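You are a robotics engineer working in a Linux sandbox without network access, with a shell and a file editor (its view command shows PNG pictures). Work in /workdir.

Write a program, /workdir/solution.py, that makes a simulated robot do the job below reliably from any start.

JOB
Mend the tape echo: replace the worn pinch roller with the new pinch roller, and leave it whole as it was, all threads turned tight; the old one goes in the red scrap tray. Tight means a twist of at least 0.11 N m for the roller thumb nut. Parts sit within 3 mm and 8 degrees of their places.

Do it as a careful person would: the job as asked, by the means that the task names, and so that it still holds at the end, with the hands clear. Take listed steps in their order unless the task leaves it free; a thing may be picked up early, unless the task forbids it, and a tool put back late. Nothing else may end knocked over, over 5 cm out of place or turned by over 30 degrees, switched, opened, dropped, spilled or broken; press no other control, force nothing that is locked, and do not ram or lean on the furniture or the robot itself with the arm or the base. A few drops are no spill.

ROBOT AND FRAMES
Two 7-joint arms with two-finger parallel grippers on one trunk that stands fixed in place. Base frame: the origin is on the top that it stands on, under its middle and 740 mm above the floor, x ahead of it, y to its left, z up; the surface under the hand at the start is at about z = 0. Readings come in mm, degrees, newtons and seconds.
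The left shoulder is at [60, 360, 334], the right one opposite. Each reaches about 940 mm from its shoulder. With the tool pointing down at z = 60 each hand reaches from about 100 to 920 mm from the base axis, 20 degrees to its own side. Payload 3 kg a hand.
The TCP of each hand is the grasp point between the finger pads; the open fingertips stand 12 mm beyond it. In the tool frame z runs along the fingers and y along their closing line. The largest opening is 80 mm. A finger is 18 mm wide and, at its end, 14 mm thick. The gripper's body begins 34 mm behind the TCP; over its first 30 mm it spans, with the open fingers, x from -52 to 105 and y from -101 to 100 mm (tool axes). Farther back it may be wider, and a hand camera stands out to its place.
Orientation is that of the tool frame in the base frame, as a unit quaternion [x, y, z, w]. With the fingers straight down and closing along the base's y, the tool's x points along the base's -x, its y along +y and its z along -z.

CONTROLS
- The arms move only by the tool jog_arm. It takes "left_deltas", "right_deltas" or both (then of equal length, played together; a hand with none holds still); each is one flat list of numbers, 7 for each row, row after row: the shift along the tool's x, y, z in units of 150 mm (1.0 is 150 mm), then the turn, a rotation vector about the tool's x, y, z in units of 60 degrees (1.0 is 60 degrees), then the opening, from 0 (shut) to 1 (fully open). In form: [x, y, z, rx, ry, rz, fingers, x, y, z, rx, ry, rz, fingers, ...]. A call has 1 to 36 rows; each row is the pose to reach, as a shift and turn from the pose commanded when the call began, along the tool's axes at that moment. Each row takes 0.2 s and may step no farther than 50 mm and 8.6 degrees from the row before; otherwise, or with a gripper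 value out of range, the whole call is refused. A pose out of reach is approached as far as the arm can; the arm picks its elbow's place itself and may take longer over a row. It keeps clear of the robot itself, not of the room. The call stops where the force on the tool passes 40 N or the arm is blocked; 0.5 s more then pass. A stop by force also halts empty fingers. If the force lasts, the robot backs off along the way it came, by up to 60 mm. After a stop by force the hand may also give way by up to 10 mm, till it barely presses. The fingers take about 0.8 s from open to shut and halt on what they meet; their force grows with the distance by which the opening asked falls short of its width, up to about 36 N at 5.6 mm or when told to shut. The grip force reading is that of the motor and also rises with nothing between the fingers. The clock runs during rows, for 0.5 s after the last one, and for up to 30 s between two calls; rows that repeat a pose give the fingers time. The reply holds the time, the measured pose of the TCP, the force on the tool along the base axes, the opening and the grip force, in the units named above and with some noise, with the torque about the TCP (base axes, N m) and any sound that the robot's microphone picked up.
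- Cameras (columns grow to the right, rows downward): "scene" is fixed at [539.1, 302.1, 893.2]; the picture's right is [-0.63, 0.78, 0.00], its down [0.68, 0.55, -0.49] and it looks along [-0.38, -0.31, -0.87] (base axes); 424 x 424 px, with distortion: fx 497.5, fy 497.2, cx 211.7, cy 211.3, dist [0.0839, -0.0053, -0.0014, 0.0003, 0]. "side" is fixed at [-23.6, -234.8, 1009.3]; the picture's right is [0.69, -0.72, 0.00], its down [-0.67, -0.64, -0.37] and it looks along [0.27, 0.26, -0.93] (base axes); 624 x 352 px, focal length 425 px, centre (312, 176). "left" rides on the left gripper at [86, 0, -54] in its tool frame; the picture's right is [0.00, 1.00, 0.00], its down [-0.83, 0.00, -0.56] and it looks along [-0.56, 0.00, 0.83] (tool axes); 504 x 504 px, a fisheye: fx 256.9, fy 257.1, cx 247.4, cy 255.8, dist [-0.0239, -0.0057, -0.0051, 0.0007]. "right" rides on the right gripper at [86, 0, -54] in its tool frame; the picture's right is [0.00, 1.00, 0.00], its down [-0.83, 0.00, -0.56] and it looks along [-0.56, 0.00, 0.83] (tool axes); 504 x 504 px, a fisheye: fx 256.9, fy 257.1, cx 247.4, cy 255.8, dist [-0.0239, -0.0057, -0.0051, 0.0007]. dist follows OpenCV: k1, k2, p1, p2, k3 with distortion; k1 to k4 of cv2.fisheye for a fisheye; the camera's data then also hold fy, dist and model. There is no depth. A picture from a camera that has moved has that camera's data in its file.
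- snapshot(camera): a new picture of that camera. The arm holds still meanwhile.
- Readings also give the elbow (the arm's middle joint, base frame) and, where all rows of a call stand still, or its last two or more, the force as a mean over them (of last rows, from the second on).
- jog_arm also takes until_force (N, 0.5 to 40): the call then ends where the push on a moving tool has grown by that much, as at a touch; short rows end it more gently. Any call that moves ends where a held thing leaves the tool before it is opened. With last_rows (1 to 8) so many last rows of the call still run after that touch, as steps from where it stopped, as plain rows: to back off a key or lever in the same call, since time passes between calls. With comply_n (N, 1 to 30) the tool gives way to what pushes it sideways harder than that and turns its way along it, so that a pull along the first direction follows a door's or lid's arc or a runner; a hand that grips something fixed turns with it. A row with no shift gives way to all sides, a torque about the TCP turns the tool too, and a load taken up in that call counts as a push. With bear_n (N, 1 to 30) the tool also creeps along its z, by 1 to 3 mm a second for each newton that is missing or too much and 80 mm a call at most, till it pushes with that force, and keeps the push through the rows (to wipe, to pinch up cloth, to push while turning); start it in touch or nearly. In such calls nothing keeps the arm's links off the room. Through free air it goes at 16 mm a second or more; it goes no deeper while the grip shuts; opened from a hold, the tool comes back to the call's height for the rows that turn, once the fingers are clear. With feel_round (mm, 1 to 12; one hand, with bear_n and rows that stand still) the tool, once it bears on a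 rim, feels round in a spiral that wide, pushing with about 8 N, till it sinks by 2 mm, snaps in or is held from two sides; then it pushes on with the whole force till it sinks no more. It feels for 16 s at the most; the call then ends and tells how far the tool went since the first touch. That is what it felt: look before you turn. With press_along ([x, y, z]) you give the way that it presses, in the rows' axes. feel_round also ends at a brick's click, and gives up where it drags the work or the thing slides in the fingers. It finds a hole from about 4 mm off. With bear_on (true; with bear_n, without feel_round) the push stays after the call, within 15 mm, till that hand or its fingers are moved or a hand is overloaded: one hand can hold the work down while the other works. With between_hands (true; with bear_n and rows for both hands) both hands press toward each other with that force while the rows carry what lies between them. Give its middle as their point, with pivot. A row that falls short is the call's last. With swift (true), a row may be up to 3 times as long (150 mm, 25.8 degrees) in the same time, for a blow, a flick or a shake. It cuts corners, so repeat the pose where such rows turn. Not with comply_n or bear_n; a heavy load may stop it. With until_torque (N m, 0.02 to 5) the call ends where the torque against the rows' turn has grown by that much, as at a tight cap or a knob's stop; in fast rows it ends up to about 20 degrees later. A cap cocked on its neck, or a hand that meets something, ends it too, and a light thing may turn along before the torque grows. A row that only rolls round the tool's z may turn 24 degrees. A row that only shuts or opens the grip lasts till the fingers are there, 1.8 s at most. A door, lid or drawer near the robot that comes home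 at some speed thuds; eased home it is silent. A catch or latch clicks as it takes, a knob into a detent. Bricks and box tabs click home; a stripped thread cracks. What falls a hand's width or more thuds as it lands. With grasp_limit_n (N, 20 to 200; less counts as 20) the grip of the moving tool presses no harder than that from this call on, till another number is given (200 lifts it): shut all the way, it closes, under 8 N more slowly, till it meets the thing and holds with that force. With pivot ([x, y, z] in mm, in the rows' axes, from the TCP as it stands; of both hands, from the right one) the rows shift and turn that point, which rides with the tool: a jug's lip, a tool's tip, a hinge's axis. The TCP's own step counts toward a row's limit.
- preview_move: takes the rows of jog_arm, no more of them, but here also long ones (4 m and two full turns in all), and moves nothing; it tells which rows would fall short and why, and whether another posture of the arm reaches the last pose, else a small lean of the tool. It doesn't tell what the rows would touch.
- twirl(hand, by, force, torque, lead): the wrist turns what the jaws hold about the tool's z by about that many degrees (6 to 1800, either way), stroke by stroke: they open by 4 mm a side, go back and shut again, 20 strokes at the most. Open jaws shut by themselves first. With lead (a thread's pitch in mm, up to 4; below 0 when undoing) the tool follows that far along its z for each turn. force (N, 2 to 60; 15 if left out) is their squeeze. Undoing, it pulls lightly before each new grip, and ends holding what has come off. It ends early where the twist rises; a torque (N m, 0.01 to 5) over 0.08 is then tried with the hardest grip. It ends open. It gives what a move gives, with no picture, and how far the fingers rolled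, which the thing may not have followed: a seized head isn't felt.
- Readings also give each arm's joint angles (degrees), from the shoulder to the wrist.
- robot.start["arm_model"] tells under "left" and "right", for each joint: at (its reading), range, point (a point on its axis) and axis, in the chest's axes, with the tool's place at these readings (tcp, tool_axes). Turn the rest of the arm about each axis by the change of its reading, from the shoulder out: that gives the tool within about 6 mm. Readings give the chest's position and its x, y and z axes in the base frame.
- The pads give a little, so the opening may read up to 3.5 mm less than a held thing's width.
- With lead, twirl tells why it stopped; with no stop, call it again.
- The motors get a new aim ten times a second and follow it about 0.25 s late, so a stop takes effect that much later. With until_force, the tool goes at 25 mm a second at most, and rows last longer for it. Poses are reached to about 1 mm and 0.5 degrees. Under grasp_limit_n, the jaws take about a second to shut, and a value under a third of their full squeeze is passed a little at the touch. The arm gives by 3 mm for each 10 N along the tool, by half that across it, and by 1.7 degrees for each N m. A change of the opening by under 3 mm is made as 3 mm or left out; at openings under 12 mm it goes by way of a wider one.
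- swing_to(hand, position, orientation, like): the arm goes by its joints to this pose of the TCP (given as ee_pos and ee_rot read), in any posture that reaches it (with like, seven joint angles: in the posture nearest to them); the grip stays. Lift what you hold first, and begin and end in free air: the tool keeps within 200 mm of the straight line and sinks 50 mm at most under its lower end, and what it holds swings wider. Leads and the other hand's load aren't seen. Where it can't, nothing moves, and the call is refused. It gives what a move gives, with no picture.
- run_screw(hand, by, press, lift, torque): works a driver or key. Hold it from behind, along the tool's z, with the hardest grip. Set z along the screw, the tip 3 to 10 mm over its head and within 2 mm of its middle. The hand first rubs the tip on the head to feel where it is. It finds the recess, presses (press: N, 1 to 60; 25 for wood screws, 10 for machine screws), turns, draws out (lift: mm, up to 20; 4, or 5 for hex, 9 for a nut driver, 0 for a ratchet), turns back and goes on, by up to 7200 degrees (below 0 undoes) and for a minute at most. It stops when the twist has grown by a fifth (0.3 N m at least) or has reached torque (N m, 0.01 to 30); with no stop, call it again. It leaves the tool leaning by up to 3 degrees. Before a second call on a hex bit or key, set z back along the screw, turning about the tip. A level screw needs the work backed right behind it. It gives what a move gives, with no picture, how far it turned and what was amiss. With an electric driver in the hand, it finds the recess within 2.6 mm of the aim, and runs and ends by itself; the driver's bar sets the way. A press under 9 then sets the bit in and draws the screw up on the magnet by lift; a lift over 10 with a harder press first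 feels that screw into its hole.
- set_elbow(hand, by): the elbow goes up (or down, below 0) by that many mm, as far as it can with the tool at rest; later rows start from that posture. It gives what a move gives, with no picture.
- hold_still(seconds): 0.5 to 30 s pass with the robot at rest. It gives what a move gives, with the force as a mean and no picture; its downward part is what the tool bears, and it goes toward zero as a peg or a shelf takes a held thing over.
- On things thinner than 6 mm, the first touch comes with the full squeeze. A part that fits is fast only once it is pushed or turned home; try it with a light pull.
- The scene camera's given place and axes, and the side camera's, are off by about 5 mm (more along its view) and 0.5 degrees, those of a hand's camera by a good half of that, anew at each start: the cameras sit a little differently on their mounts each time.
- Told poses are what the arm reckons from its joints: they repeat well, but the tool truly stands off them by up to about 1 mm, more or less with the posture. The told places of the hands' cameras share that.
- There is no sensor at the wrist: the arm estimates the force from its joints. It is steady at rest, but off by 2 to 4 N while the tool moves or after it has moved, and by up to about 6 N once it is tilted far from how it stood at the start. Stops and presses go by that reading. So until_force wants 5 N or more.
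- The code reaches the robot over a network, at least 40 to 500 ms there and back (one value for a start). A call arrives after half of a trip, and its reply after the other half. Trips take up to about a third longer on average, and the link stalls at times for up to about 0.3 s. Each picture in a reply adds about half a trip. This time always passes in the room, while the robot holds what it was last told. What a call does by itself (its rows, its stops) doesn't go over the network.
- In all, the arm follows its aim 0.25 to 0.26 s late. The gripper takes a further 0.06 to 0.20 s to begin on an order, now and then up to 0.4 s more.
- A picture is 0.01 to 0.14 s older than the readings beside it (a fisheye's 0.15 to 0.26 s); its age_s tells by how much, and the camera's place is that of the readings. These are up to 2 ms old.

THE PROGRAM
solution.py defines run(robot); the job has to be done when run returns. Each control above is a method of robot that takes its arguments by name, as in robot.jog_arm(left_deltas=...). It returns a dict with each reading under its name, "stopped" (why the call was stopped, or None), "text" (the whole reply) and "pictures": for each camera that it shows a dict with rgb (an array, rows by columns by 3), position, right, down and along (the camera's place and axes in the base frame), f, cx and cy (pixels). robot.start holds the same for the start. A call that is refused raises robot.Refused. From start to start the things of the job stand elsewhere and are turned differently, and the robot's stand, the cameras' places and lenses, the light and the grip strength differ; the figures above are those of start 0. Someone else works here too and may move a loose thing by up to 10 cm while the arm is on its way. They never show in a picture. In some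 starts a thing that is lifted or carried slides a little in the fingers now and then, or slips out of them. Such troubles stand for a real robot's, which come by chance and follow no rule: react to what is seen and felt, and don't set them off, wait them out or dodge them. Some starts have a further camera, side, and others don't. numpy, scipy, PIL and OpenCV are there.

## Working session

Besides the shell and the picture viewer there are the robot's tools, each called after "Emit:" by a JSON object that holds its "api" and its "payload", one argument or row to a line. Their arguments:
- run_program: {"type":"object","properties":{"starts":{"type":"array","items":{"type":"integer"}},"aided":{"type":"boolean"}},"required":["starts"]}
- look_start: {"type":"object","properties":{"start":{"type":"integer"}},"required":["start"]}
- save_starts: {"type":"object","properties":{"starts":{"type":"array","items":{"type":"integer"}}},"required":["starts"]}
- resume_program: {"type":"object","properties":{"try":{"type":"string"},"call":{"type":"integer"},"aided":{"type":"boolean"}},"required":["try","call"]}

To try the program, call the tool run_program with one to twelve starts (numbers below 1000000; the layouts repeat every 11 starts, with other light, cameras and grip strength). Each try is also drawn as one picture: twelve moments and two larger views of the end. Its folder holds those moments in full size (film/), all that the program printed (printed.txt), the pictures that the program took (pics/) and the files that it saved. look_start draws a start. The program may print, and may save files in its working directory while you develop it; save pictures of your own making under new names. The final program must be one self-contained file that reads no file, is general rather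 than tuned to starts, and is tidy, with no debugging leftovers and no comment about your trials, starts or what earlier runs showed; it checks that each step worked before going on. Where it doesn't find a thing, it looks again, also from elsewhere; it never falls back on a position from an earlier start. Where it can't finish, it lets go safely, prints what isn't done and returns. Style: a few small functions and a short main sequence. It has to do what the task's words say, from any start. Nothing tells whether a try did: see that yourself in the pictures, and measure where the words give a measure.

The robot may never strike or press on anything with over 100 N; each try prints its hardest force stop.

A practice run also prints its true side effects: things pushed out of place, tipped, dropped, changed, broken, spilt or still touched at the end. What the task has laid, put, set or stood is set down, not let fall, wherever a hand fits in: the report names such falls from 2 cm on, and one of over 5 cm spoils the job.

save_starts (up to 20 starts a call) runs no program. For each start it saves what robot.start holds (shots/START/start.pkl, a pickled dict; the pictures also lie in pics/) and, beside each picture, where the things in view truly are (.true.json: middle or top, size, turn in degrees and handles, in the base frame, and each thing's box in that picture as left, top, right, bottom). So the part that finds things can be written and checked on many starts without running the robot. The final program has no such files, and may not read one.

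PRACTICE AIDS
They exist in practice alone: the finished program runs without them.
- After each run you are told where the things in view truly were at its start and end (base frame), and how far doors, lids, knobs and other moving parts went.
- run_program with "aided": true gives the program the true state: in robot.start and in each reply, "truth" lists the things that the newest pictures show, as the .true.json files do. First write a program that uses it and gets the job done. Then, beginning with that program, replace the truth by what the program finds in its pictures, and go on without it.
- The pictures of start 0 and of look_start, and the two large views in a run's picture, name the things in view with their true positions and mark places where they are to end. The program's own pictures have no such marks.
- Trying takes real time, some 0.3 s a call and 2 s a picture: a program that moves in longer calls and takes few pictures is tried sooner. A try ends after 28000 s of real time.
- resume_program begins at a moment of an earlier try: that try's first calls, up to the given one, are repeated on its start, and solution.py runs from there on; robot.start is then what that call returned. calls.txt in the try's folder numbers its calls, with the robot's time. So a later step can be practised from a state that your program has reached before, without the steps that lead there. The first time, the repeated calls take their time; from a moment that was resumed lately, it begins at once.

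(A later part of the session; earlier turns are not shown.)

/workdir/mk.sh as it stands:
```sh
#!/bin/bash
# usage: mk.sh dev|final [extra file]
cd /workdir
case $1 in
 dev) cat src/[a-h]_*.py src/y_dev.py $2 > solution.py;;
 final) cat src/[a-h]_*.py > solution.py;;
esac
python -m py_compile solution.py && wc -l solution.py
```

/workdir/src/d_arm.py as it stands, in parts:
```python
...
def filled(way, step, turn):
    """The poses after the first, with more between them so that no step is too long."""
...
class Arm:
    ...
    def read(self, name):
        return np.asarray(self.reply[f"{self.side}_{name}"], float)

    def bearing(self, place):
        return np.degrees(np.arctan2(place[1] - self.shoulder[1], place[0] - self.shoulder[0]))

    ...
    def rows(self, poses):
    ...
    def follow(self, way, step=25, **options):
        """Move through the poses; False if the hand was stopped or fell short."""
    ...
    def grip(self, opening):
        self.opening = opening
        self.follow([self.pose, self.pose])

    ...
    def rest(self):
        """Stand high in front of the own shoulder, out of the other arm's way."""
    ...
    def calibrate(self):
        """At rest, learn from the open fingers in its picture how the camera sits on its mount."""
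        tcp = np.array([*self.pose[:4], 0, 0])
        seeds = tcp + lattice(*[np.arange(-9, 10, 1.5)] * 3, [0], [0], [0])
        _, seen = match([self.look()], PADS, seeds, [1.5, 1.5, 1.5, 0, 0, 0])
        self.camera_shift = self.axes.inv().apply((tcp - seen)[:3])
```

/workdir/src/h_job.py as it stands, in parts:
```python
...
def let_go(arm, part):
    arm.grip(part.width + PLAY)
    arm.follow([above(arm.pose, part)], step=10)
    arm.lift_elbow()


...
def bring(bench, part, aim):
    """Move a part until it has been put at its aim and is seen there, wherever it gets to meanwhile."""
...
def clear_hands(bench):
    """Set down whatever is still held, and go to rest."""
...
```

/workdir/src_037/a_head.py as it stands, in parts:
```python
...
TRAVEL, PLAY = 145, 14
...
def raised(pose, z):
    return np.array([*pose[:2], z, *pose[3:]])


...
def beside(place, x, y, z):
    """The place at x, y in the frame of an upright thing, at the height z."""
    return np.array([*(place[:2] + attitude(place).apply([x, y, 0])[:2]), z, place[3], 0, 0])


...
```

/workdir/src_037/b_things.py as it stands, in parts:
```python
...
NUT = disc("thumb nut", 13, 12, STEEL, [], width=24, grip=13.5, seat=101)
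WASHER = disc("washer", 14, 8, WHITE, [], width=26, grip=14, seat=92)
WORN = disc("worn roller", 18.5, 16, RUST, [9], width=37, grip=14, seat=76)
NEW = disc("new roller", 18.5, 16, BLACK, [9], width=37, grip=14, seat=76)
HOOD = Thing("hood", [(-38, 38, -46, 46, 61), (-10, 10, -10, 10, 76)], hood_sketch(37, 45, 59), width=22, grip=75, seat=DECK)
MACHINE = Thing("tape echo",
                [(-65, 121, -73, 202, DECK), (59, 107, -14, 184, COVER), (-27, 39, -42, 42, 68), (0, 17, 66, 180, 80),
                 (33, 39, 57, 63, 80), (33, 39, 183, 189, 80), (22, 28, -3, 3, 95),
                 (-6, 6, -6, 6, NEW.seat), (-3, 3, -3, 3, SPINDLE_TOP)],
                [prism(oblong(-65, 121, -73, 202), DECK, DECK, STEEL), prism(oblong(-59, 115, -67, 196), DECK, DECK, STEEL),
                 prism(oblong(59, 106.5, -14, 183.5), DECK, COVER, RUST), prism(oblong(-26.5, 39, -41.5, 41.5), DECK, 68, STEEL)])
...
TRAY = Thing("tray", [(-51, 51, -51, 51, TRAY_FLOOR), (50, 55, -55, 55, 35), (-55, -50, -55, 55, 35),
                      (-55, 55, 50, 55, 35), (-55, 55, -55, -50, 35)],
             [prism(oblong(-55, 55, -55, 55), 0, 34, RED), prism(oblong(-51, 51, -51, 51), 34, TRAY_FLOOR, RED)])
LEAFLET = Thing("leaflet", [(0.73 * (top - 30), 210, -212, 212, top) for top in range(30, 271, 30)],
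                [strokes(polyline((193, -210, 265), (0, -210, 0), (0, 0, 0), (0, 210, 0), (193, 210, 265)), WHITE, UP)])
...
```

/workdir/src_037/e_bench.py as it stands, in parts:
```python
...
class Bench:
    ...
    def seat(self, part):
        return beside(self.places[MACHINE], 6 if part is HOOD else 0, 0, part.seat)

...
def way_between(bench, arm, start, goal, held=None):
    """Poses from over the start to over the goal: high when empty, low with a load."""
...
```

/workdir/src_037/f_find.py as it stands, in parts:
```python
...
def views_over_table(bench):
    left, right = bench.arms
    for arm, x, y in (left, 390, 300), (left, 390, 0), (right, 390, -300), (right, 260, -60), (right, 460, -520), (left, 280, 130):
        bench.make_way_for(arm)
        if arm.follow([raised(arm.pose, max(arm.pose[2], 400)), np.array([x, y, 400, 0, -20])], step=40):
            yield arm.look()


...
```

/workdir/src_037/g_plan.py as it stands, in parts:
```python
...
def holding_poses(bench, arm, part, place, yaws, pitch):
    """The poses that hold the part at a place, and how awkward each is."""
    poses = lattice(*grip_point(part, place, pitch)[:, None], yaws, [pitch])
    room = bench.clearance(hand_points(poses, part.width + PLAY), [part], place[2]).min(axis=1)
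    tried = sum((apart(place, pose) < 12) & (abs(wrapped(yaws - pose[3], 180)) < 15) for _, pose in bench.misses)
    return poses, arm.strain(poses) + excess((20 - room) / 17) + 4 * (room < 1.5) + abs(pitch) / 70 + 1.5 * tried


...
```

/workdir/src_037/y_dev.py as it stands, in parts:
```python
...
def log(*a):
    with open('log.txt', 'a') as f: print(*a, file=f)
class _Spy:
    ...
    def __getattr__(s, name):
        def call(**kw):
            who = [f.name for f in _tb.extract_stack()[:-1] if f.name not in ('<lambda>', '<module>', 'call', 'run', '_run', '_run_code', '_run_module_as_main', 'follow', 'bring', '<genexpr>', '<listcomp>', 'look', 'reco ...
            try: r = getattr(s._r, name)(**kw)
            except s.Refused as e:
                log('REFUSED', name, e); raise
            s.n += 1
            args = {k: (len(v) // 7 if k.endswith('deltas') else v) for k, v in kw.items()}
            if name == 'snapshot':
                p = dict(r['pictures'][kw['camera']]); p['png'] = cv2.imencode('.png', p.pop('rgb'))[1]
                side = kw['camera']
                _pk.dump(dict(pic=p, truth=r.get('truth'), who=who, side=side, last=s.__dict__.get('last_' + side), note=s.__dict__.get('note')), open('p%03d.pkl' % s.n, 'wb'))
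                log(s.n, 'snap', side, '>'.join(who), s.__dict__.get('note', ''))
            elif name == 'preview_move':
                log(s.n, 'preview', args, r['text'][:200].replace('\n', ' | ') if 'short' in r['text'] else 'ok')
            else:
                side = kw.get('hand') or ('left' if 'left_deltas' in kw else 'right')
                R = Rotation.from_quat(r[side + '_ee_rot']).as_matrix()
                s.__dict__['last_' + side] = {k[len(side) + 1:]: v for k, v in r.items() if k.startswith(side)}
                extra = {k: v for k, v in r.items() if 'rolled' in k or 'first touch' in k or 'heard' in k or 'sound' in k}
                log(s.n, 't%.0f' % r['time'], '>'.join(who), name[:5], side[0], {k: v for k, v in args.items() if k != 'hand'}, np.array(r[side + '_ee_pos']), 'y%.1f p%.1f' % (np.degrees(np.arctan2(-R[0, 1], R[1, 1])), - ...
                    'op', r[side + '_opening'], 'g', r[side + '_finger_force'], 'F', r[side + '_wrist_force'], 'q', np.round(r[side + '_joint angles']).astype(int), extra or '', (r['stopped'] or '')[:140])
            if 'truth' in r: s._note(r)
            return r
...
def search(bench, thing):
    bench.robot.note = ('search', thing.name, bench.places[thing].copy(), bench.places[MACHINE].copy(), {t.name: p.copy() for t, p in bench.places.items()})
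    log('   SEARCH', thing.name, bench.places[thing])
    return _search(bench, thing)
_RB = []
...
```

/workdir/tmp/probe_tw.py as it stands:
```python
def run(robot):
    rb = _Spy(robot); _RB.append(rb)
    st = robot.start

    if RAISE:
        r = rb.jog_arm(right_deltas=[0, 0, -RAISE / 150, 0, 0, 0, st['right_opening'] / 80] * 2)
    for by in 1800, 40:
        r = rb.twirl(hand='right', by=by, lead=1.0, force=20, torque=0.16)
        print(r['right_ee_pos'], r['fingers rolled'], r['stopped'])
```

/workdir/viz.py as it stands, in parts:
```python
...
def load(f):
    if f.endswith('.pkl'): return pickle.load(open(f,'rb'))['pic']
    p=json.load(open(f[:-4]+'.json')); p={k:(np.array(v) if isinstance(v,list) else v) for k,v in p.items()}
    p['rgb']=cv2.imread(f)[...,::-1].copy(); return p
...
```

```bash
cd /workdir && cat runs/040_start162/log.txt | sed -E 's/q \[[^]]*\]//; s/left_deltas/n/; s/jog_a l//' | cut -c1-215
```

```text
      T echo [265.0, 26.0, 55.0] yaw -107.0 tilt 0 [0.0, 110.0]
      T new roller [225.0, -29.0, 84.0] yaw -75.0 tilt 0 [76.0, 92.0]
      T hood [230.0, -29.0, 133.0] yaw -107.0 tilt 1 [94.0, 172.0]
      T tray [246.0, 323.0, 4.0] yaw -127.0 tilt None None
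      T leaflet [561.0, 6.0, 133.0] yaw -98.0 tilt 0 [0.0, 265.0]
      T red scrap tray [246.0, 323.0, 18.0] yaw -127.0 tilt 0 [0.0, 35.0]
TRY [0, 0, 0, 0, 0]
1 t660   {'n': 1} [230.6 -29.  152.4] y164.4 p0.1 op 21.1 g 41.1 F [0.4, 1.5, 2.1]   
      T hood [230.0, -29.0, 116.0] yaw -107.0 tilt 0 [77.0, 154.0]
2 t662 snap_on>slide_on>set_down>lower  {'n': 17, 'until_force': 6} [231.3 -29.7 138.7] y164.3 p-0.3 op 21.1 g 41.0 F [1.0, -1.5, 3.1]   stopped in row 12 (left hand): the force on the tool changed by as much as was
      T hood [230.0, -30.0, 102.0] yaw -107.0 tilt 1 [63.0, 142.0]
3 t664 snap_on>slide_on>set_down>lower  {'n': 8, 'until_force': 6} [231.4 -29.9 138.6] y164.3 p-0.3 op 21.1 g 41.0 F [1.2, -0.8, 3.4]   stopped in row 3 (left hand): the force on the tool changed by as much as was a
      T hood [230.0, -30.0, 102.0] yaw -107.0 tilt 1 [63.0, 141.0]
4 t664 snap_on>grip  {'n': 2} [231.  -29.  138.5] y164.4 p-0.2 op 36.2 g 0.0 F [0.3, 0.5, 3.7]   
      T hood [230.0, -31.0, 102.0] yaw -107.0 tilt 0 [63.0, 140.0]
5 t668 snap_on  {'n': 22, 'until_force': 20} [230.8 -30.  133.3] y164.3 p0.0 op 36.2 g 0.0 F [-0.9, 1.2, 3.7]  {'heard': 'snap'} stopped in row 14 (left hand): the force on the tool changed by as much as was asked; 
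      T hood [230.0, -31.0, 101.0] yaw -107.0 tilt 0 [62.0, 139.0]
RESULT True
6 t669   {'n': 1} [231.  -29.1 149.7] y164.3 p0.0 op 36.2 g 0.1 F [-0.2, 0.5, 0.5]   
7 t669   {'n': 1} [231.2 -29.2 149.7] y164.3 p0.0 op 36.2 g 0.1 F [-0.1, 0.7, 0.4]   
8 t671 lower  {'n': 6, 'until_force': 12} [231.1 -29.1 137.2] y164.3 p0.0 op 36.2 g 0.1 F [0.4, 0.3, 2.0]   
9 t672 grip  {'n': 2} [230.8 -29.6 137.6] y164.3 p-0.1 op 21.1 g 40.9 F [-0.7, -1.8, 2.1]  {'heard': 'pop'} 
      T hood [231.0, -30.0, 101.0] yaw -107.0 tilt 1 [62.0, 140.0]
10 t673   {'n': 3} [230.5 -28.4 151.7] y164.3 p-0.4 op 21.1 g 41.4 F [-0.5, 0.7, -0.4]   
      T hood [231.0, -29.0, 115.0] yaw -107.0 tilt 0 [76.0, 154.0]
TRY [2.5, 0, 0, 0, 0]
11 t674   {'n': 1} [233.6 -29.2 152.4] y164.3 p-0.4 op 21.1 g 41.0 F [-0.9, 1.4, -0.3]   
      T hood [234.0, -30.0, 116.0] yaw -107.0 tilt 0 [77.0, 155.0]
12 t676 snap_on>slide_on>set_down>lower  {'n': 17, 'until_force': 6} [233.8 -28.7 142.5] y164.8 p-0.0 op 21.1 g 41.2 F [0.2, 0.8, 1.8]   stopped in row 8 (left hand): the force on the tool changed by as much as was 
      T hood [233.0, -29.0, 106.0] yaw -107.0 tilt 1 [66.0, 145.0]
13 t677 snap_on>slide_on>set_down>lower  {'n': 10, 'until_force': 6} [233.1 -30.1 141.2] y164.6 p-0.1 op 21.1 g 41.4 F [-0.7, -2.3, 0.6]   stopped in row 3 (left hand): the force on the tool changed by as much as wa
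      T hood [232.0, -31.0, 105.0] yaw -106.0 tilt 2 [64.0, 145.0]
14 t694 snap_on>slide_on  {'n': 8, 'bear_n': 6, 'feel_round': 4} [227.  -31.5 138.9] y168.1 p-0.6 op 21.2 g 41.1 F [10.4, 2.9, 10.2]  {'the left tool went since the first touch': [-6.4, -1.1, -0.4]} 
      T hood [228.0, -32.0, 103.0] yaw -107.0 tilt 2 [62.0, 143.0]
15 t697 snap_on>grip  {'n': 2} [223.7 -30.8 136.7] y168.1 p-0.5 op 36.2 g 0.1 F [1.3, -0.2, 1.3]   
      T hood [231.0, -31.0, 102.0] yaw -107.0 tilt 0 [63.0, 140.0]
16 t700 snap_on  {'n': 22, 'until_force': 20} [223.3 -31.6 134. ] y168.1 p-0.3 op 36.2 g 0.1 F [-0.6, 0.1, 2.3]  {'heard': 'snap'} stopped in row 11 (left hand): the force on the tool changed by as much as was asked
      T hood [230.0, -31.0, 101.0] yaw -107.0 tilt 0 [62.0, 139.0]
RESULT True
17 t700   {'n': 1} [223.4 -31.  150.1] y168.1 p-0.2 op 36.2 g 0.1 F [-0.5, 0.2, 0.6]   
18 t701   {'n': 1} [231.3 -28.9 149.8] y164.0 p-0.1 op 36.2 g 0.0 F [-1.5, -0.7, 1.1]   
19 t703 lower  {'n': 6, 'until_force': 12} [230.8 -28.9 136.7] y164.6 p-0.2 op 36.2 g 0.0 F [-0.6, -0.7, 2.8]   
20 t704 grip  {'n': 2} [231.  -30.3 137.7] y164.5 p-0.0 op 21.1 g 41.3 F [-1.8, -2.4, 3.0]  {'heard': 'pop'} 
      T hood [231.0, -31.0, 102.0] yaw -107.0 tilt 1 [63.0, 141.0]
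21 t705   {'n': 3} [230.6 -28.7 151.8] y164.5 p-0.1 op 21.1 g 41.2 F [0.7, -1.0, -0.2]   
      T hood [231.0, -29.0, 116.0] yaw -107.0 tilt 0 [77.0, 155.0]
TRY [0, -3, 0, 0, 0]
22 t706   {'n': 1} [230.7 -31.6 152.5] y164.5 p-0.4 op 21.1 g 40.9 F [0.3, 0.2, 0.4]   
      T hood [231.0, -32.0, 117.0] yaw -107.0 tilt 0 [78.0, 155.0]
23 t708 snap_on>slide_on>set_down>lower  {'n': 17, 'until_force': 6} [230.7 -31.4 137.5] y164.5 p-0.4 op 21.1 g 41.4 F [0.4, 1.6, 1.8]   stopped in row 12 (left hand): the force on the tool changed by as much as was
      T hood [231.0, -32.0, 102.0] yaw -107.0 tilt 0 [63.0, 141.0]
24 t710 snap_on>slide_on>set_down>lower  {'n': 7, 'until_force': 6} [230.7 -31.5 137.3] y164.5 p-0.3 op 21.1 g 40.5 F [0.1, 2.5, 4.7]   stopped in row 2 (left hand): the force on the tool changed by as much as was a
25 t711 snap_on>grip  {'n': 2} [230.7 -31.6 137.3] y164.5 p-0.1 op 36.2 g 0.1 F [1.4, 1.1, 3.0]   
      T hood [231.0, -31.0, 102.0] yaw -107.0 tilt 0 [63.0, 140.0]
26 t714 snap_on  {'n': 22, 'until_force': 20} [230.7 -31.8 133.1] y164.5 p0.2 op 36.0 g 0.1 F [2.2, 0.7, 3.9]  {'heard': 'snap'} stopped in row 12 (left hand): the force on the tool changed by as much as was asked; 
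      T hood [230.0, -31.0, 101.0] yaw -107.0 tilt 0 [62.0, 139.0]
RESULT True
27 t715   {'n': 1} [231.2 -31.  149.9] y164.5 p0.1 op 36.2 g 0.1 F [1.0, -0.8, -0.3]   
28 t715   {'n': 1} [230.4 -29.9 149.9] y164.0 p-0.4 op 36.2 g 0.1 F [1.0, -1.1, 0.5]   
29 t717 lower  {'n': 6, 'until_force': 12} [231.1 -29.2 137.7] y164.1 p-0.2 op 36.2 g 0.1 F [0.9, -0.3, 1.9]   
30 t718 grip  {'n': 2} [230.4 -30.3 137. ] y164.3 p-0.2 op 21.1 g 41.0 F [-0.1, -3.2, 1.5]  {'heard': 'pop'} 
      T hood [230.0, -30.0, 101.0] yaw -107.0 tilt 0 [62.0, 139.0]
31 t719   {'n': 3} [231.  -29.  152.2] y164.6 p-0.2 op 21.1 g 41.8 F [0.5, -0.6, -0.7]   
      T hood [231.0, -29.0, 116.0] yaw -107.0 tilt 0 [78.0, 155.0]
TRY [-2, 2, 0, 2, 0]
32 t720   {'n': 1} [228.6 -26.8 151.7] y166.3 p-0.2 op 21.1 g 41.3 F [1.5, -1.6, 0.3]   
      T hood [228.0, -27.0, 116.0] yaw -105.0 tilt 0 [77.0, 154.0]
33 t722 snap_on>slide_on>set_down>lower  {'n': 16, 'until_force': 6} [229.  -27.7 142.4] y166.3 p-0.1 op 21.1 g 41.1 F [1.1, -0.5, 3.4]   stopped in row 9 (left hand): the force on the tool changed by as much as was
      T hood [229.0, -28.0, 106.0] yaw -105.0 tilt 0 [68.0, 145.0]
34 t723 snap_on>slide_on>set_down>lower  {'n': 10, 'until_force': 6} [229.1 -27.4 142.3] y166.3 p-0.0 op 21.1 g 41.0 F [1.1, -0.2, 3.0]   stopped in row 2 (left hand): the force on the tool changed by as much as was
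35 t740 snap_on>slide_on  {'n': 8, 'bear_n': 6, 'feel_round': 4} [229.2 -30.3 137.5] y165.9 p-0.2 op 21.1 g 41.5 F [0.9, -2.9, 6.5]  {'the left tool went since the first touch': [-0.5, -2.1, -4.7]} 
      T hood [230.0, -31.0, 102.0] yaw -107.0 tilt 1 [63.0, 141.0]
36 t742 snap_on>grip  {'n': 2} [229.2 -29.5 136.8] y166.0 p-0.3 op 36.0 g 0.0 F [0.1, -1.2, 2.5]   
      T hood [230.0, -31.0, 102.0] yaw -107.0 tilt 0 [63.0, 140.0]
37 t745 snap_on  {'n': 22, 'until_force': 20} [229.  -30.1 133.9] y166.0 p-0.3 op 36.0 g 0.0 F [1.0, -0.2, 1.8]  {'heard': 'snap'} stopped in row 11 (left hand): the force on the tool changed by as much as was asked
      T hood [230.0, -31.0, 101.0] yaw -107.0 tilt 0 [62.0, 139.0]
RESULT True
38 t746   {'n': 1} [228.4 -30.2 149.8] y165.9 p-0.3 op 36.0 g 0.0 F [0.6, -0.3, 0.9]   
39 t747   {'n': 1} [230.7 -28.9 149.9] y164.6 p-0.3 op 36.0 g 0.2 F [0.4, -0.4, 1.2]   
40 t748 lower  {'n': 6, 'until_force': 12} [230.7 -28.5 136.8] y164.5 p-0.0 op 36.0 g 0.0 F [0.8, -1.9, 2.0]   
41 t749 grip  {'n': 2} [230.6 -29.4 137.1] y164.4 p-0.0 op 21.1 g 40.9 F [-0.1, -4.2, 2.3]  {'heard': 'pop'} 
      T hood [230.0, -30.0, 101.0] yaw -107.0 tilt 1 [62.0, 140.0]
42 t750   {'n': 3} [231.  -28.6 152.1] y164.5 p-0.0 op 21.1 g 41.2 F [0.0, -1.9, 0.0]   
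      T hood [231.0, -29.0, 116.0] yaw -107.0 tilt 1 [77.0, 155.0]
TRY [0, 0, 0, 4, 0]
43 t751   {'n': 1} [231.1 -29.  151.7] y168.1 p-0.2 op 21.1 g 40.7 F [-0.3, -1.5, 0.6]   
      T hood [231.0, -29.0, 116.0] yaw -103.0 tilt 0 [77.0, 154.0]
44 t753 snap_on>slide_on>set_down>lower  {'n': 16, 'until_force': 6} [230.3 -28.9 142.4] y168.1 p-0.3 op 21.1 g 41.0 F [-0.4, 0.1, 2.8]   stopped in row 8 (left hand): the force on the tool changed by as much as was
      T hood [230.0, -29.0, 106.0] yaw -103.0 tilt 0 [68.0, 145.0]
45 t754 snap_on>slide_on>set_down>lower  {'n': 10, 'until_force': 6} [230.6 -29.4 142.3] y168.2 p-0.3 op 21.1 g 41.0 F [0.6, -1.3, 0.8]   stopped in row 2 (left hand): the force on the tool changed by as much as was
      T hood [231.0, -30.0, 106.0] yaw -104.0 tilt 0 [67.0, 145.0]
46 t761 snap_on>slide_on  {'n': 8, 'bear_n': 6, 'feel_round': 4} [230.  -32.5 137.8] y165.5 p-0.4 op 21.1 g 41.1 F [-0.6, 2.8, 6.0]  {'the left tool went since the first touch': [-1.8, -2.6, -4.0]} stopped in row 8 
      T hood [230.0, -32.0, 102.0] yaw -107.0 tilt 1 [63.0, 141.0]
47 t763 snap_on>grip  {'n': 2} [229.9 -32.2 137.7] y165.5 p-0.5 op 36.0 g 0.0 F [-0.1, 0.7, 1.7]   
      T hood [230.0, -31.0, 102.0] yaw -107.0 tilt 0 [63.0, 140.0]
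48 t766 snap_on  {'n': 22, 'until_force': 20} [229.7 -33.6 133.7] y165.4 p-0.6 op 36.0 g 0.1 F [0.4, 0.8, 2.1]  {'heard': 'snap'} stopped in row 13 (left hand): the force on the tool changed by as much as was asked;
      T hood [230.0, -31.0, 101.0] yaw -107.0 tilt 0 [62.0, 139.0]
RESULT True
49 t767   {'n': 1} [229.7 -33.3 150.1] y165.4 p-0.5 op 36.0 g 0.0 F [1.5, 1.9, 1.2]   
50 t767   {'n': 1} [231.3 -29.  150.4] y164.4 p-0.1 op 36.0 g 0.0 F [0.9, 0.2, 2.0]   
51 t769 lower  {'n': 6, 'until_force': 12} [231.  -28.7 137.1] y164.4 p-0.3 op 36.0 g 0.0 F [-0.3, -0.1, 2.6]   
52 t770 grip  {'n': 2} [230.3 -29.6 137.2] y164.3 p-0.2 op 21.1 g 41.1 F [-1.4, -2.0, 2.0]  {'heard': 'pop'} 
      T hood [231.0, -30.0, 101.0] yaw -107.0 tilt 1 [62.0, 140.0]
53 t771   {'n': 3} [230.7 -28.4 152.2] y164.3 p-0.2 op 21.1 g 40.9 F [0.6, 0.3, -0.7]   
      T hood [231.0, -29.0, 116.0] yaw -107.0 tilt 0 [77.0, 154.0]
```

```bash
cd /workdir && python - <<'E'
p='src/h_job.py'; s=open(p).read()
s=s.replace('''    arm.grip(part.width + PLAY)
    for force in 20, 31:
''','''    arm.grip(part.width + PLAY)
    arm.follow([raised(pose, arm.pose[2])])
    for force in 20, 31:
''')
open(p,'w').write(s)
p='src/y_dev.py'; s=open(p).read()
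s=s.replace("r['text'][:200].replace","r['text'][:420].replace")
open(p,'w').write(s)
E
cat > tmp/res_gen.py <<'E'

def run(robot):
    robot = _Spy(robot); _RB.append(robot)
    bench = Bench(robot)
    for arm in bench.arms:
        arm.rest(); arm.grip(80); arm.calibrate()
    views = [next(views_over_table(bench))]
    T = robot.truth
    def at(n): return np.r_[T[n]['centre'], T[n]['yaw'] + 90, 0, 0].astype(float)
    P = bench.places
    P[MACHINE] = beside(at('echo'), -22, -65, 0)
    P[TRAY] = np.r_[T['tray']['top'][:2], 0, T['tray']['yaw'] + 90, 0, 0]
    P[LEAFLET] = beside(at('leaflet'), -96, 0, 0)
    for th in HOOD, NEW, WORN, NUT, WASHER:
        P[th] = at(th.name) - [0, 0, th.height / 2, 0, 0, 0] if th.name in T else bench.seat(th)
    log({k.name: v for k, v in P.items()})
    try:
        for part, aim in STEPS:
            if part is STEPS[0][0]: search(bench, part)
            bring(bench, part, aim)
    except Trouble as why: print(why)
    except Exception: log(_tb.format_exc()); raise
    clear_hands(bench)
E
cat tmp/res_gen.py > tmp/res_x.py; echo 'STEPS = [(NEW, "seat")]' >> tmp/res_x.py; ./mk.sh dev tmp/res_x.py
```

```text
1021 solution.py
```

Emit:
{"api": "resume_program", "payload": {
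  "try": "037_start155",
  "call": 129,
  "aided": true
}}

```text
start 155: the program ran to its end; ended at 570 s after 181 calls; force stops 0; side effects: none; picture: runs/041_start155/film.png
truly, at the start (base frame, mm): tape echo middle [246.0, 23.0, 55.0], turned -74.0 degrees; new pinch roller middle [204.0, -281.0, 8.0], turned 53.0 degrees; green roller hood middle [248.0, -44.0, 101.0], turned -74.0 degrees; red scrap tray inside top [274.0, 339.0, 4.0], turned -101.0 degrees; tape echo leaflet middle [560.0, 70.0, 133.0], turned -89.0 degrees; pen pot middle [510.0, 470.0, 49.0], turned -71.0 degrees; duct tape middle [520.0, -380.0, 24.0], turned -105.0 degrees
truly, at the end (base frame, mm): tape echo middle [246.0, 23.0, 55.0], turned -74.0 degrees; new pinch roller middle [178.0, -353.0, 8.0], turned 60.0 degrees; white roller washer middle [302.0, 48.0, 76.0], turned -38.0 degrees; roller thumb nut middle [318.0, -10.0, 78.0], turned -78.0 degrees; green roller hood middle [325.0, -189.0, 38.0], turned -74.0 degrees; worn pinch roller middle [274.0, 340.0, 12.0], turned -75.0 degrees; red scrap tray inside top [274.0, 340.0, 4.0], turned -102.0 degrees
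no hand can move the new roller
```

```bash
cd /workdir && grep -vE "^      [TM]" runs/041_start155/log.txt | sed -E 's/left_deltas/L/; s/right_deltas/R/' | cut -c1-330 | sed -n '10,60p'
```

```text
10 t486 views_over_table>make_way_for>rest swing r {'position': [340.0, -388.9080000000001, 620.0], 'orientation': [0, 1, 0, 0], 'like': [0, -42, 0, 112, 0, 110, 0]} [ 340.1 -389.   619.9] y0.1 p-0.1 op 80.0 g 0.1 F [-0.4, -0.6, -3.2] q [ -1 -41  -3 112  -2 109  -3]  
11 t488 views_over_table jog_a l {'L': 8} [389.6 299.7 400. ] y-0.0 p-19.9 op 79.6 g 0.0 F [1.0, 1.8, 0.2] q [  2 -27   5 133   4  94   6]  
12 snap left views_over_table 
{'tape echo': array([242.8, -45.5,   0. ,  16. ,   0. ,   0. ]), 'tray': array([274., 340.,   0., -12.,   0.,   0.]), 'leaflet': array([464. ,  68.3,   0. ,   1. ,   0. ,   0. ]), 'hood': array([ 325., -189.,    0.,   16.,    0.,    0.]), 'new roller': array([ 178., -353.,    0.,  150.,    0.,    0.]), 'worn roller': array([274.
   SEARCH new roller [ 178. -353.    0.  150.    0.    0.]
13 preview {'L': 20} left hand would fall short: row 19, 20 (row 19: the arm is stretched; short by 35.0 mm and 4.0 degrees; no clear posture reaches the last pose from here; it does with the tool turned by [-30.0, -5.0, 0.0] degrees about the base axes)
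14 preview {'L': 21} left hand would fall short: row 16, 17, 18, 19, 20, 21 (row 16: the arm would meet the other arm; short by 31.0 mm and 3.0 degrees; no clear posture reaches the last pose from here)
15 preview {'L': 22} left hand would fall short: row 18, 19, 20, 21, 22 (row 18: the arm is stretched; short by 16.0 mm and 1.0 degrees; no clear posture reaches the last pose from here)
16 preview {'L': 35} left hand would fall short: row 30, 31, 32, 33, 34, 35 (row 30: the arm would meet the other arm; short by 6.0 mm and 1.0 degrees; no clear posture reaches the last pose from here; it does with the tool turned by [-5.0, 28.0, 10.0] degrees about the base axes)
17 t491 search>views_round>make_way_for>rest jog_a l {'L': 1} [389.7 299.9 400.3] y0.1 p-19.8 op 79.6 g 0.0 F [1.3, 2.4, -0.3] q [  2 -27   5 133   4  94   6]  
18 t493 search>views_round>make_way_for>rest swing l {'position': [340.0, 388.692, 620.0], 'orientation': [0, 1, 0, 0], 'like': [0, -42, 0, 112, 0, 110, 0]} [340.8 387.7 619.2] y0.1 p-0.2 op 79.6 g 0.1 F [1.7, 0.1, -0.4] q [ -1 -41  -3 112  -2 109  -3]  
19 preview {'R': 24} ok
20 t494 search>search>views_round>travel jog_a r {'R': 1} [ 340.1 -389.   619.9] y0.1 p-0.1 op 80.0 g 0.1 F [-0.9, -1.9, -1.0] q [ -1 -41  -3 112  -2 109  -3]  
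21 t500 search>search>views_round>travel jog_a r {'R': 22} [ 240.4 -282.9  217.7] y3.4 p-19.1 op 80.0 g 0.1 F [-0.7, -2.3, 0.7] q [ -7 -53  30 174  26  77  -6]  
22 t501 search>search>views_round>travel jog_a r {'R': 1} [ 234.3 -279.5  200.3] y3.5 p-20.1 op 80.0 g 0.0 F [0.7, 0.6, -0.4] q [-20 -60  49 174  40  83 -17]  
23 snap right search>search>views_round ('search', 'new roller', array([ 178., -353.,    0.,  150.,    0.,    0.]), array([242.8, -45.5,   0. ,  16. ,   0. ,   0. ]), {'tape echo': array([242.8, -45.5,   0. ,  16. ,   0. ,   0. ]), 'tray': array([274., 340.,   0., -12.,   0.,   0.]), 'leaflet': array([464. ,  68.3,   0. ,   1. ,
24 preview {'R': 8} ok
25 t502 search>search>views_round>travel jog_a r {'R': 1} [ 234.4 -279.4  200.4] y3.3 p-20.0 op 80.0 g 0.1 F [0.0, 0.0, -1.0] q [-20 -60  49 174  40  83 -17]  
26 t504 search>search>views_round>travel jog_a r {'R': 7} [ 244.8 -408.7  199.9] y3.3 p-20.1 op 80.0 g 0.1 F [-0.2, 0.3, 0.5] q [-56 -67  58 174  40  83 -50]  
27 preview {'R': 7} ok
28 t506 search>search>views_round>travel jog_a r {'R': 1} [ 244.7 -408.9  199.7] y3.3 p-20.1 op 80.0 g 0.1 F [0.6, 0.4, -0.1] q [-56 -67  58 174  39  83 -50]  
29 t508 search>search>views_round>travel jog_a r {'R': 6} [ 327.4 -343.8  200.6] y3.4 p-19.8 op 80.0 g 0.1 F [0.9, -1.5, -1.5] q [-60 -58  68 160  45  82 -40]  
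30 snap right search>search>views_round ('search', 'new roller', array([ 178., -353.,    0.,  150.,    0.,    0.]), array([242.8, -45.5,   0. ,  16. ,   0. ,   0. ]), {'tape echo': array([242.8, -45.5,   0. ,  16. ,   0. ,   0. ]), 'tray': array([274., 340.,   0., -12.,   0.,   0.]), 'leaflet': array([464. ,  68.3,   0. ,   1. ,
31 preview {'R': 12} right hand would fall short: row 6, 7, 8, 9, 10, 11, 12 (row 6: the arm would meet the robot's body; short by 8.0 mm and 0.0 degrees; no clear posture reaches the last pose from here)
32 t510 views_round>views_over_table>make_way_for>rest jog_a r {'R': 6} [ 327.1 -344.2  341.2] y3.4 p-19.7 op 80.0 g 0.0 F [0.0, 0.4, -0.8] q [-60 -63  49 148  30 101 -40]  
33 t513 views_round>views_over_table>make_way_for>rest swing r {'position': [340.0, -388.9080000000001, 620.0], 'orientation': [0, 1, 0, 0], 'like': [0, -42, 0, 112, 0, 110, 0]} [ 340.1 -389.1  620.5] y0.1 p-0.1 op 80.0 g 0.0 F [-1.1, -0.1, -1.6] q [  0 -41  -3 112  -2 109  -3]  
34 t516 search>search>views_round>views_over_table jog_a l {'L': 8} [389.7 300.8 400.6] y-0.2 p-19.9 op 79.6 g 0.0 F [1.0, 2.7, 0.4] q [  2 -27   5 133   4  94   6]  
35 snap left search>search>views_round>views_over_table ('search', 'new roller', array([ 178., -353.,    0.,  150.,    0.,    0.]), array([242.8, -45.5,   0. ,  16. ,   0. ,   0. ]), {'tape echo': array([242.8, -45.5,   0. ,  16. ,   0. ,   0. ]), 'tray': array([274., 340.,   0., -12.,   0.,   0.]), 'leaflet': array([464. ,  68.
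36 preview {'L': 25} left hand would fall short: row 15, 16, 17 (row 15: the arm would meet the robot's body; short by 24.0 mm and 0.0 degrees; another posture of the arm reaches the last pose)
37 preview {'L': 23} left hand would fall short: row 22, 23 (row 22: the arm would meet the robot's body; short by 23.0 mm and 0.0 degrees; no clear posture reaches the last pose from here; it does with the tool turned by [-11.0, 8.0, 5.0] degrees about the base axes)
38 preview {'L': 25} left hand would fall short: row 15, 16, 17 (row 15: the arm would meet the robot's body; short by 24.0 mm and 0.0 degrees; another posture of the arm reaches the last pose)
39 preview {'L': 23} left hand would fall short: row 22, 23 (row 22: the arm would meet the robot's body; short by 24.0 mm and 0.0 degrees; no clear posture reaches the last pose from here; it does with the tool turned by [-12.0, 8.0, 5.0] degrees about the base axes)
40 preview {'L': 25} left hand would fall short: row 15, 16, 17 (row 15: the arm would meet the robot's body; short by 48.0 mm and 0.0 degrees; another posture of the arm reaches the last pose)
41 preview {'L': 23} left hand would fall short: row 22, 23 (row 22: the arm would meet the robot's body; short by 22.0 mm and 0.0 degrees; no clear posture reaches the last pose from here; it does with the tool turned by [-9.0, 11.0, 5.0] degrees about the base axes)
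42 preview {'L': 25} left hand would fall short: row 14, 15, 16, 17, 18, 19 (row 14: the arm would meet the other arm; short by 20.0 mm and 4.0 degrees; another posture of the arm reaches the last pose)
43 preview {'L': 23} left hand would fall short: row 21, 22, 23 (row 21: the arm would meet the other arm; short by 19.0 mm and 3.0 degrees; no clear posture reaches the last pose from here; it does with the tool turned by [-20.0, 21.0, 5.0] degrees about the base axes)
44 preview {'L': 25} left hand would fall short: row 14, 15, 16, 17, 18, 19 (row 14: the arm would meet the other arm; short by 20.0 mm and 4.0 degrees; another posture of the arm reaches the last pose)
45 preview {'L': 23} left hand would fall short: row 21, 22, 23 (row 21: the arm would meet the other arm; short by 20.0 mm and 3.0 degrees; no clear posture reaches the last pose from here; it does with the tool turned by [-22.0, 20.0, 5.0] degrees about the base axes)
46 preview {'L': 25} left hand would fall short: row 15, 16, 17, 18 (row 15: the arm would meet the robot's body; short by 49.0 mm and 0.0 degrees; another posture of the arm reaches the last pose)
47 preview {'L': 23} left hand would fall short: row 22, 23 (row 22: the arm would meet the robot's body; short by 23.0 mm and 0.0 degrees; no clear posture reaches the last pose from here; it does with the tool turned by [-25.0, 5.0, 15.0] degrees about the base axes)
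48 preview {'L': 26} left hand would fall short: row 15, 16, 17, 18, 19, 20 (row 15: the arm would meet the robot's body; short by 10.0 mm and 1.0 degrees; another posture of the arm reaches the last pose)
49 preview {'L': 23} left hand would fall short: row 22, 23 (row 22: the arm would meet the robot's body; short by 35.0 mm and 0.0 degrees; no clear posture reaches the last pose from here; it does with the tool turned by [-8.0, 29.0, 0.0] degrees about the base axes)
50 preview {'L': 26} left hand would fall short: row 14, 15, 16, 17, 18, 19, 20 (row 14: the arm would meet the other arm; short by 25.0 mm and 7.0 degrees; another posture of the arm reaches the last pose)
51 preview {'L': 23} left hand would fall short: row 20, 22, 23 (row 20: the arm would meet the other arm; short by 8.0 mm and 2.0 degrees; no clear posture reaches the last pose from here; it does with the tool turned by [-16.0, 25.0, 5.0] degrees about the base axes)
52 t533 next_leg>next_leg>rest jog_a l {'L': 1} [389.8 300.8 400.5] y-0.2 p-19.9 op 50.4 g 0.1 F [0.9, 2.6, 0.2] q [  2 -27   5 133   4  94   6]  
53 t535 next_leg>next_leg>rest swing l {'position': [340.0, 388.692, 620.0], 'orientation': [0, 1, 0, 0], 'like': [0, -42, 0, 112, 0, 110, 0]} [339.8 388.3 619.6] y0.1 p-0.2 op 50.4 g 0.1 F [3.4, 2.2, -0.4] q [ -1 -41  -3 112  -2 109  -3]  
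54 preview {'L': 28} left hand would fall short: row 18, 19, 20 (row 18: the arm would meet the robot's body; short by 24.0 mm and 0.0 degrees; another posture of the arm reaches the last pose)
55 preview {'L': 28} left hand would fall short: row 27, 28 (row 27: the arm would meet the robot's body; short by 23.0 mm and 0.0 degrees; no clear posture reaches the last pose from here; it does with the tool turned by [-11.0, 8.0, 5.0] degrees about the base axes)
56 preview {'L': 28} left hand would fall short: row 18, 19, 20 (row 18: the arm would meet the robot's body; short by 24.0 mm and 0.0 degrees; another posture of the arm reaches the last pose)
57 preview {'L': 28} left hand would fall short: row 27, 28 (row 27: the arm would meet the robot's body; short by 23.0 mm and 0.0 degrees; no clear posture reaches the last pose from here; it does with the tool turned by [-12.0, 8.0, 5.0] degrees about the base axes)
58 preview {'L': 28} left hand would fall short: row 18, 19, 20 (row 18: the arm would meet the robot's body; short by 48.0 mm and 0.0 degrees; another posture of the arm reaches the last pose)
```

```bash
cd /workdir && grep preview runs/041_start155/log.txt | sed -n '27,200p' | sed -E 's/^[0-9]+ preview //; s/row [0-9, ]+//g; s/by [0-9.]+ mm and [0-9.]+ degrees//; s/turned by .*//; s/\{[^}]*\}//' | sort | uniq -c | sort -rn; cat kin.py; cat tmp/e19.py | head -40; python - <<'E'
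import pickle,glob
s=pickle.load(open(sorted(glob.glob('/workdir/shots/*/start.pkl'))[0],'rb'))
print(s['arm_model']['right'])
E
```

```text
     32  left hand would fall short: (: the arm would meet the other arm; short ; another posture of the arm reaches the last pose)
     28  left hand would fall short: (: the arm would meet the other arm; short ; no clear posture reaches the last pose from here)
     16  right hand would fall short: (: the arm would meet the robot's body; short ; no clear posture reaches the last pose from here; it does with the tool 
     16  right hand would fall short: (: the arm would meet the robot's body; short ; another posture of the arm reaches the last pose)
     14  left hand would fall short: (: the arm would meet the robot's body; short ; another posture of the arm reaches the last pose)
     11  left hand would fall short: (: the arm would meet the robot's body; short ; no clear posture reaches the last pose from here; it does with the tool 
      4  left hand would fall short: (: the arm would meet the other arm; short ; no clear posture reaches the last pose from here; it does with the tool 
      3  left hand would fall short: (: the arm would meet the robot's body; short ; no clear posture reaches the last pose from here)
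      1  left hand would fall short: (: the arm is stretched; short ; no clear posture reaches the last pose from here; it does with the tool 
      1  left hand would fall short: (: the arm is stretched; short ; another posture of the arm reaches the last pose)
import numpy as np
from scipy.spatial.transform import Rotation as Rot
class Kin:
    def __init__(s,start,hand):
        m=start['arm_model'][hand]; o=np.array(start['chest position'])
        s.at=np.array(m['at']); s.rng=np.array(m['range']); s.pt=np.array(m['point'])+o
        s.ax=np.array(m['axis']); s.ax/=np.linalg.norm(s.ax,axis=1)[:,None]
        s.tcp=np.array(m['tcp'])+o; s.R=np.array(m['tool_axes']).T
    def fk(s,q):
        R=np.eye(3); t=np.zeros(3); pts=[]; axs=[]
        Rs=Rot.from_rotvec(s.ax*np.radians(q-s.at)[:,None]).as_matrix()
        for i in range(7):
            pts.append(R@s.pt[i]+t); axs.append(R@s.ax[i])
            t=t+R@(s.pt[i]-Rs[i]@s.pt[i]); R=R@Rs[i]
        return R@s.tcp+t,R@s.R,np.array(pts),np.array(axs)
    def ik(s,p,R,q,margin=0,it=60):
        q=np.array(q,float)
        for _ in range(it):
            P,Q,pts,axs=s.fk(q)
            e=np.r_[p-P,200*Rot.from_matrix(R@Q.T).as_rotvec()]
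            if np.linalg.norm(e)<0.3: return q
            J=np.vstack([np.cross(axs,P-pts).T,200*axs.T])
            for _ in range(3):
                dq=np.degrees(J.T@np.linalg.solve(J@J.T+100*np.eye(6),e))
                bad=((q>=s.rng[:,1]-margin)&(dq>0))|((q<=s.rng[:,0]+margin)&(dq<0))
                if not bad.any(): break
                J[:,bad]=0
            q=np.clip(q+dq*min(1,20/np.abs(dq).max()),s.rng[:,0]+margin,s.rng[:,1]-margin)
import pickle,sys; sys.path.insert(0,"/workdir")
exec(open('/workdir/tmp/lib3.py').read())
for _f in ('d_arm','g_plan','h_job'): exec(open(f'/workdir/src/{_f}.py').read())
class Rb: Refused=Exception; start=pickle.load(open('/workdir/shots/9/start.pkl','rb'))
def bench141():
    b=Bench(Rb()); P={MACHINE:[271,-215.7,0,8,0,0],HOOD:[325,-370,0,9,0,0],TRAY:[93,150,0,-2,0,0],NEW:[121,-70,0,0,0,0],WASHER:[341,-126,72,0,0,0],WORN:[92,151,4,0,0,0],NUT:[350,-188,72,0,0,0]}
    P[LEAFLET]=beside(np.array([542,-30,0,3,0,0.]),-96,0,0); b.places={k:np.array(v,float) for k,v in P.items()}
    for a in b.arms: a.pose=np.array([340,1.08*a.shoulder[1],620,0,0.])
    return b
if __name__=='__main__':
    b=bench141(); R=Run('032_start141'); import viz
    for ns in ((162,168,176),(190,194,198)):
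        V=[R.view(n) for n in ns]; s,p=best_guess(b,V,NEW); print(s,p,attitude(p).apply(UP)); b.places[NEW]=p
        for arm in b.arms:
            L=sorted(legs(b,arm,NEW,p,b.on_cover(NEW)),key=lambda l:l.cost)
            for l in L[:4]:
                room=b.clearance(hand_points(l.take[None],51),[NEW],p[2]).min()
                print(arm.side,'%.1f'%l.cost,l.take,l.give,'room %.1f strain %.1f'%(room,arm.strain(l.take[None])[0]))
    ims=[]
    for n in (149,162,168,176,190,194):
        v=R.view(n); px=v.pixels(np.array([[134,-99,19.]]))[0].astype(int); x,y=np.clip(px,110,394)
        ims.append(cv2.resize(viz.gain(v.rgb,.55)[y-110:y+110,x-110:x+110],None,fx=2,fy=2,interpolation=cv2.INTER_CUBIC)[...,::-1])
    cv2.imwrite('/workdir/tmp/a.png',viz.grid(ims,3))
{'at': [-9.01, -50.69, -1.24, 154.95, -1.02, 75.77, -9.54], 'range': [[-164.0, 164.0], [-99.0, 99.0], [-164.0, 164.0], [6.0, 174.0], [-164.0, 164.0], [-33.0, 179.0], [-209.0, 119.0]], 'point': [[60.0, -360.0, 0.0], [60.0, -360.0, 0.0], [-181.5, -321.7, 200.2], [-130.2, -331.6, 264.0], [256.6, -398.2, 249.4], [256.6, -398.2, 249.4], [343.4, -412.8, 142.3]], 'axis': [[0.0, 0.0, 1.0], [0.1566, 0.9877, 0.0], [-0.7642, 0.1212, 0.6335], [0.1701, 0.9853, 0.0167], [0.9557, -0.1608, -0.2464], [0.1658, 0.9862, -0.0005], [-0.0006, -0.0004, -1.0]], 'slides': [False, False, False, False, False, False, False], 'tcp': [343.3, -412.8, 42.3], 'tool_axes': [[-1.0, 0.0, 0.0006], [0.0, 1.0, -0.0004], [-0.0006, -0.0004, -1.0]]}
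```

```bash
cd /workdir && cat tmp/res_gen.py | sed '/^    try:/,$d' > tmp/res_x.py && cat >> tmp/res_x.py <<'E'
    for arm in bench.arms: arm.rest()
    out = {}
    for arm in bench.arms:
        arm.opening = 51
        for pitch in (-60, -51, -40, -30, -15, 0, 15, 30):
            yaws = np.arange(-300, 301, 20.)
            poses, cost = holding_poses(bench, arm, NEW, P[NEW], yaws, pitch)
            row = ''
            for pose, c in zip(poses, cost):
                roll = arm.roll_sign * (pose[3] - arm.bearing(pose))
                if not arm.roll_range[0] - 30 < roll < arm.roll_range[1] + 30: row += '     '; continue
                way = [*way_between(bench, arm, arm.pose, pose), pose]
                ps = filled([arm.pose, *way], 30, 10); ps = ps[::-(len(ps) // 36 + 1)][::-1]
                t = robot._r.preview_move(**arm.rows(ps))['text']
                out[arm.side, pitch, pose[3]] = (c, len(ps), t)
                k = 'OK' if 'short' not in t else 'a' if 'another posture' in t else '.' if 'no clear' in t else 'm'
                row += '%2s%2d ' % (k, min(c, 99))
            log(arm.side[0], '%3d' % pitch, row)
    _pk.dump(out, open('reach.pkl', 'wb'))
E
./mk.sh dev tmp/res_x.py
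```

```text
1032 solution.py
```

Emit:
{"api": "resume_program", "payload": {
  "try": "037_start155",
  "call": 129,
  "aided": true
}}

```text
start 155: the program ran to its end; ended at 577 s after 326 calls; force stops 0; side effects: none; picture: runs/042_start155/film.png
truly, at the start (base frame, mm): tape echo middle [246.0, 23.0, 55.0], turned -74.0 degrees; new pinch roller middle [204.0, -281.0, 8.0], turned 53.0 degrees; green roller hood middle [248.0, -44.0, 101.0], turned -74.0 degrees; red scrap tray inside top [274.0, 339.0, 4.0], turned -101.0 degrees; tape echo leaflet middle [560.0, 70.0, 133.0], turned -89.0 degrees; pen pot middle [510.0, 470.0, 49.0], turned -71.0 degrees; duct tape middle [520.0, -380.0, 24.0], turned -105.0 degrees
truly, at the end (base frame, mm): tape echo middle [246.0, 23.0, 55.0], turned -74.0 degrees; new pinch roller middle [178.0, -353.0, 8.0], turned 60.0 degrees; white roller washer middle [302.0, 48.0, 76.0], turned -38.0 degrees; roller thumb nut middle [318.0, -10.0, 78.0], turned -78.0 degrees; green roller hood middle [325.0, -189.0, 38.0], turned -74.0 degrees; worn pinch roller middle [274.0, 340.0, 12.0], turned -75.0 degrees; red scrap tray inside top [274.0, 340.0, 4.0], turned -102.0 degrees
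```

```bash
cd /workdir && python -c "print('      '+''.join('%4d '%y for y in range(-300,301,20)))"; tail -16 runs/042_start155/log.txt
```

```text
      -300 -280 -260 -240 -220 -200 -180 -160 -140 -120 -100  -80  -60  -40  -20    0   20   40   60   80  100  120  140  160  180  200  220  240  260  280  300 
l -60  .10  . 7  . 6  . 6  . 6  . 6  . 6  . 8  .11  .15  .18  .19  .18  .15  . 5 OK 2  a 1  a 9  .12                                                             
l -51  .10  . 7  . 6  . 6  . 6  . 6  . 6  . 7  . 9  .12  .15  .16  .15  .12  . 4  . 1  . 1  . 8  .12                                                             
l -40  .10  . 7  . 6  . 5  . 5  . 5  . 5  . 6  . 8  .10  .11  .12  .11  .10  . 8  . 6  . 6  . 8  .12                                                             
l -30  . 9  . 7  . 5  . 5  . 5  . 5  . 5  . 6  . 7  . 8  . 9  . 9  . 9  . 8  . 7  . 6  . 6  . 8  .11                                                             
l -15  . 9  . 7  . 5  . 5  . 5  . 5  . 5  . 5  . 6  . 6  . 6  . 6  . 6  . 6  . 6  . 5  . 6  . 8  .11                                                             
l   0  . 9  . 6  . 5  . 5  . 5  . 5  . 5  . 5  . 5  . 5  . 5  . 5  . 5  . 5  . 5  . 5  . 6  . 8  .11                                                             
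l  15  .10  . 8  . 6  . 6  . 6  . 6  . 1  . 5  . 5  . 5  . 5  . 5  . 5  . 5  . 5  . 5  . 6  . 8  .12                                                             
l  30  .12  .10  . 9  . 9  . 8  . 2  . 0  . 1  . 5  . 5  . 5  . 5  . 5  . 5  . 5  . 5  . 6  . 9  .14                                                             
r -60                                          .17  .13  . 9  . 7  . 7  a 6  a 1 OK 1  a 1  a 6  . 7  . 7  . 8  . 9  .10  .11  .12  .12  .14  .17                
r -51                                          .19  .14  .11  . 9  . 8  . 7  . 1  . 1  . 1  . 7  . 7  . 8  . 9  .10  .12  .12  .13  .14  .16  .18                
r -40                                          .19  .15  .12  .10  . 9  . 8  . 8  . 8  . 8  . 8  . 9  .10  .11  .12  .13  .13  .13  .14  .16  .20                
r -30                                          .19  .16  .13  .11  .11  .10  . 9  . 9  . 9  .10  .10  .11  .12  .13  .13  .12  .12  .13  .16  .20                
r -15                                          .18  .15  .13  .12  .12  .12  .12  .11  .11  .12  .12  .12  .12  .12  .12  .11  .11  .12  .15  .19                
r   0                                          .19  .15  .13  .12  .12  .12  .12  .12  .12  .12  .12  .12  .12  .12  .12  .12  .12  .13  .16  .19                
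r  15                                          .18  .15  .13  .12  .12  .12  .11  .11  .11  .12  .12  .12  .12  .12  .12  .12  . 7  .13  .15  .19                
r  30                                          .16  .13  .12  .12  .13  .13  .12  .12  .12  .12  .13  .12  .11  .11  .10  . 5  . 4  . 6  .13  .18                
```

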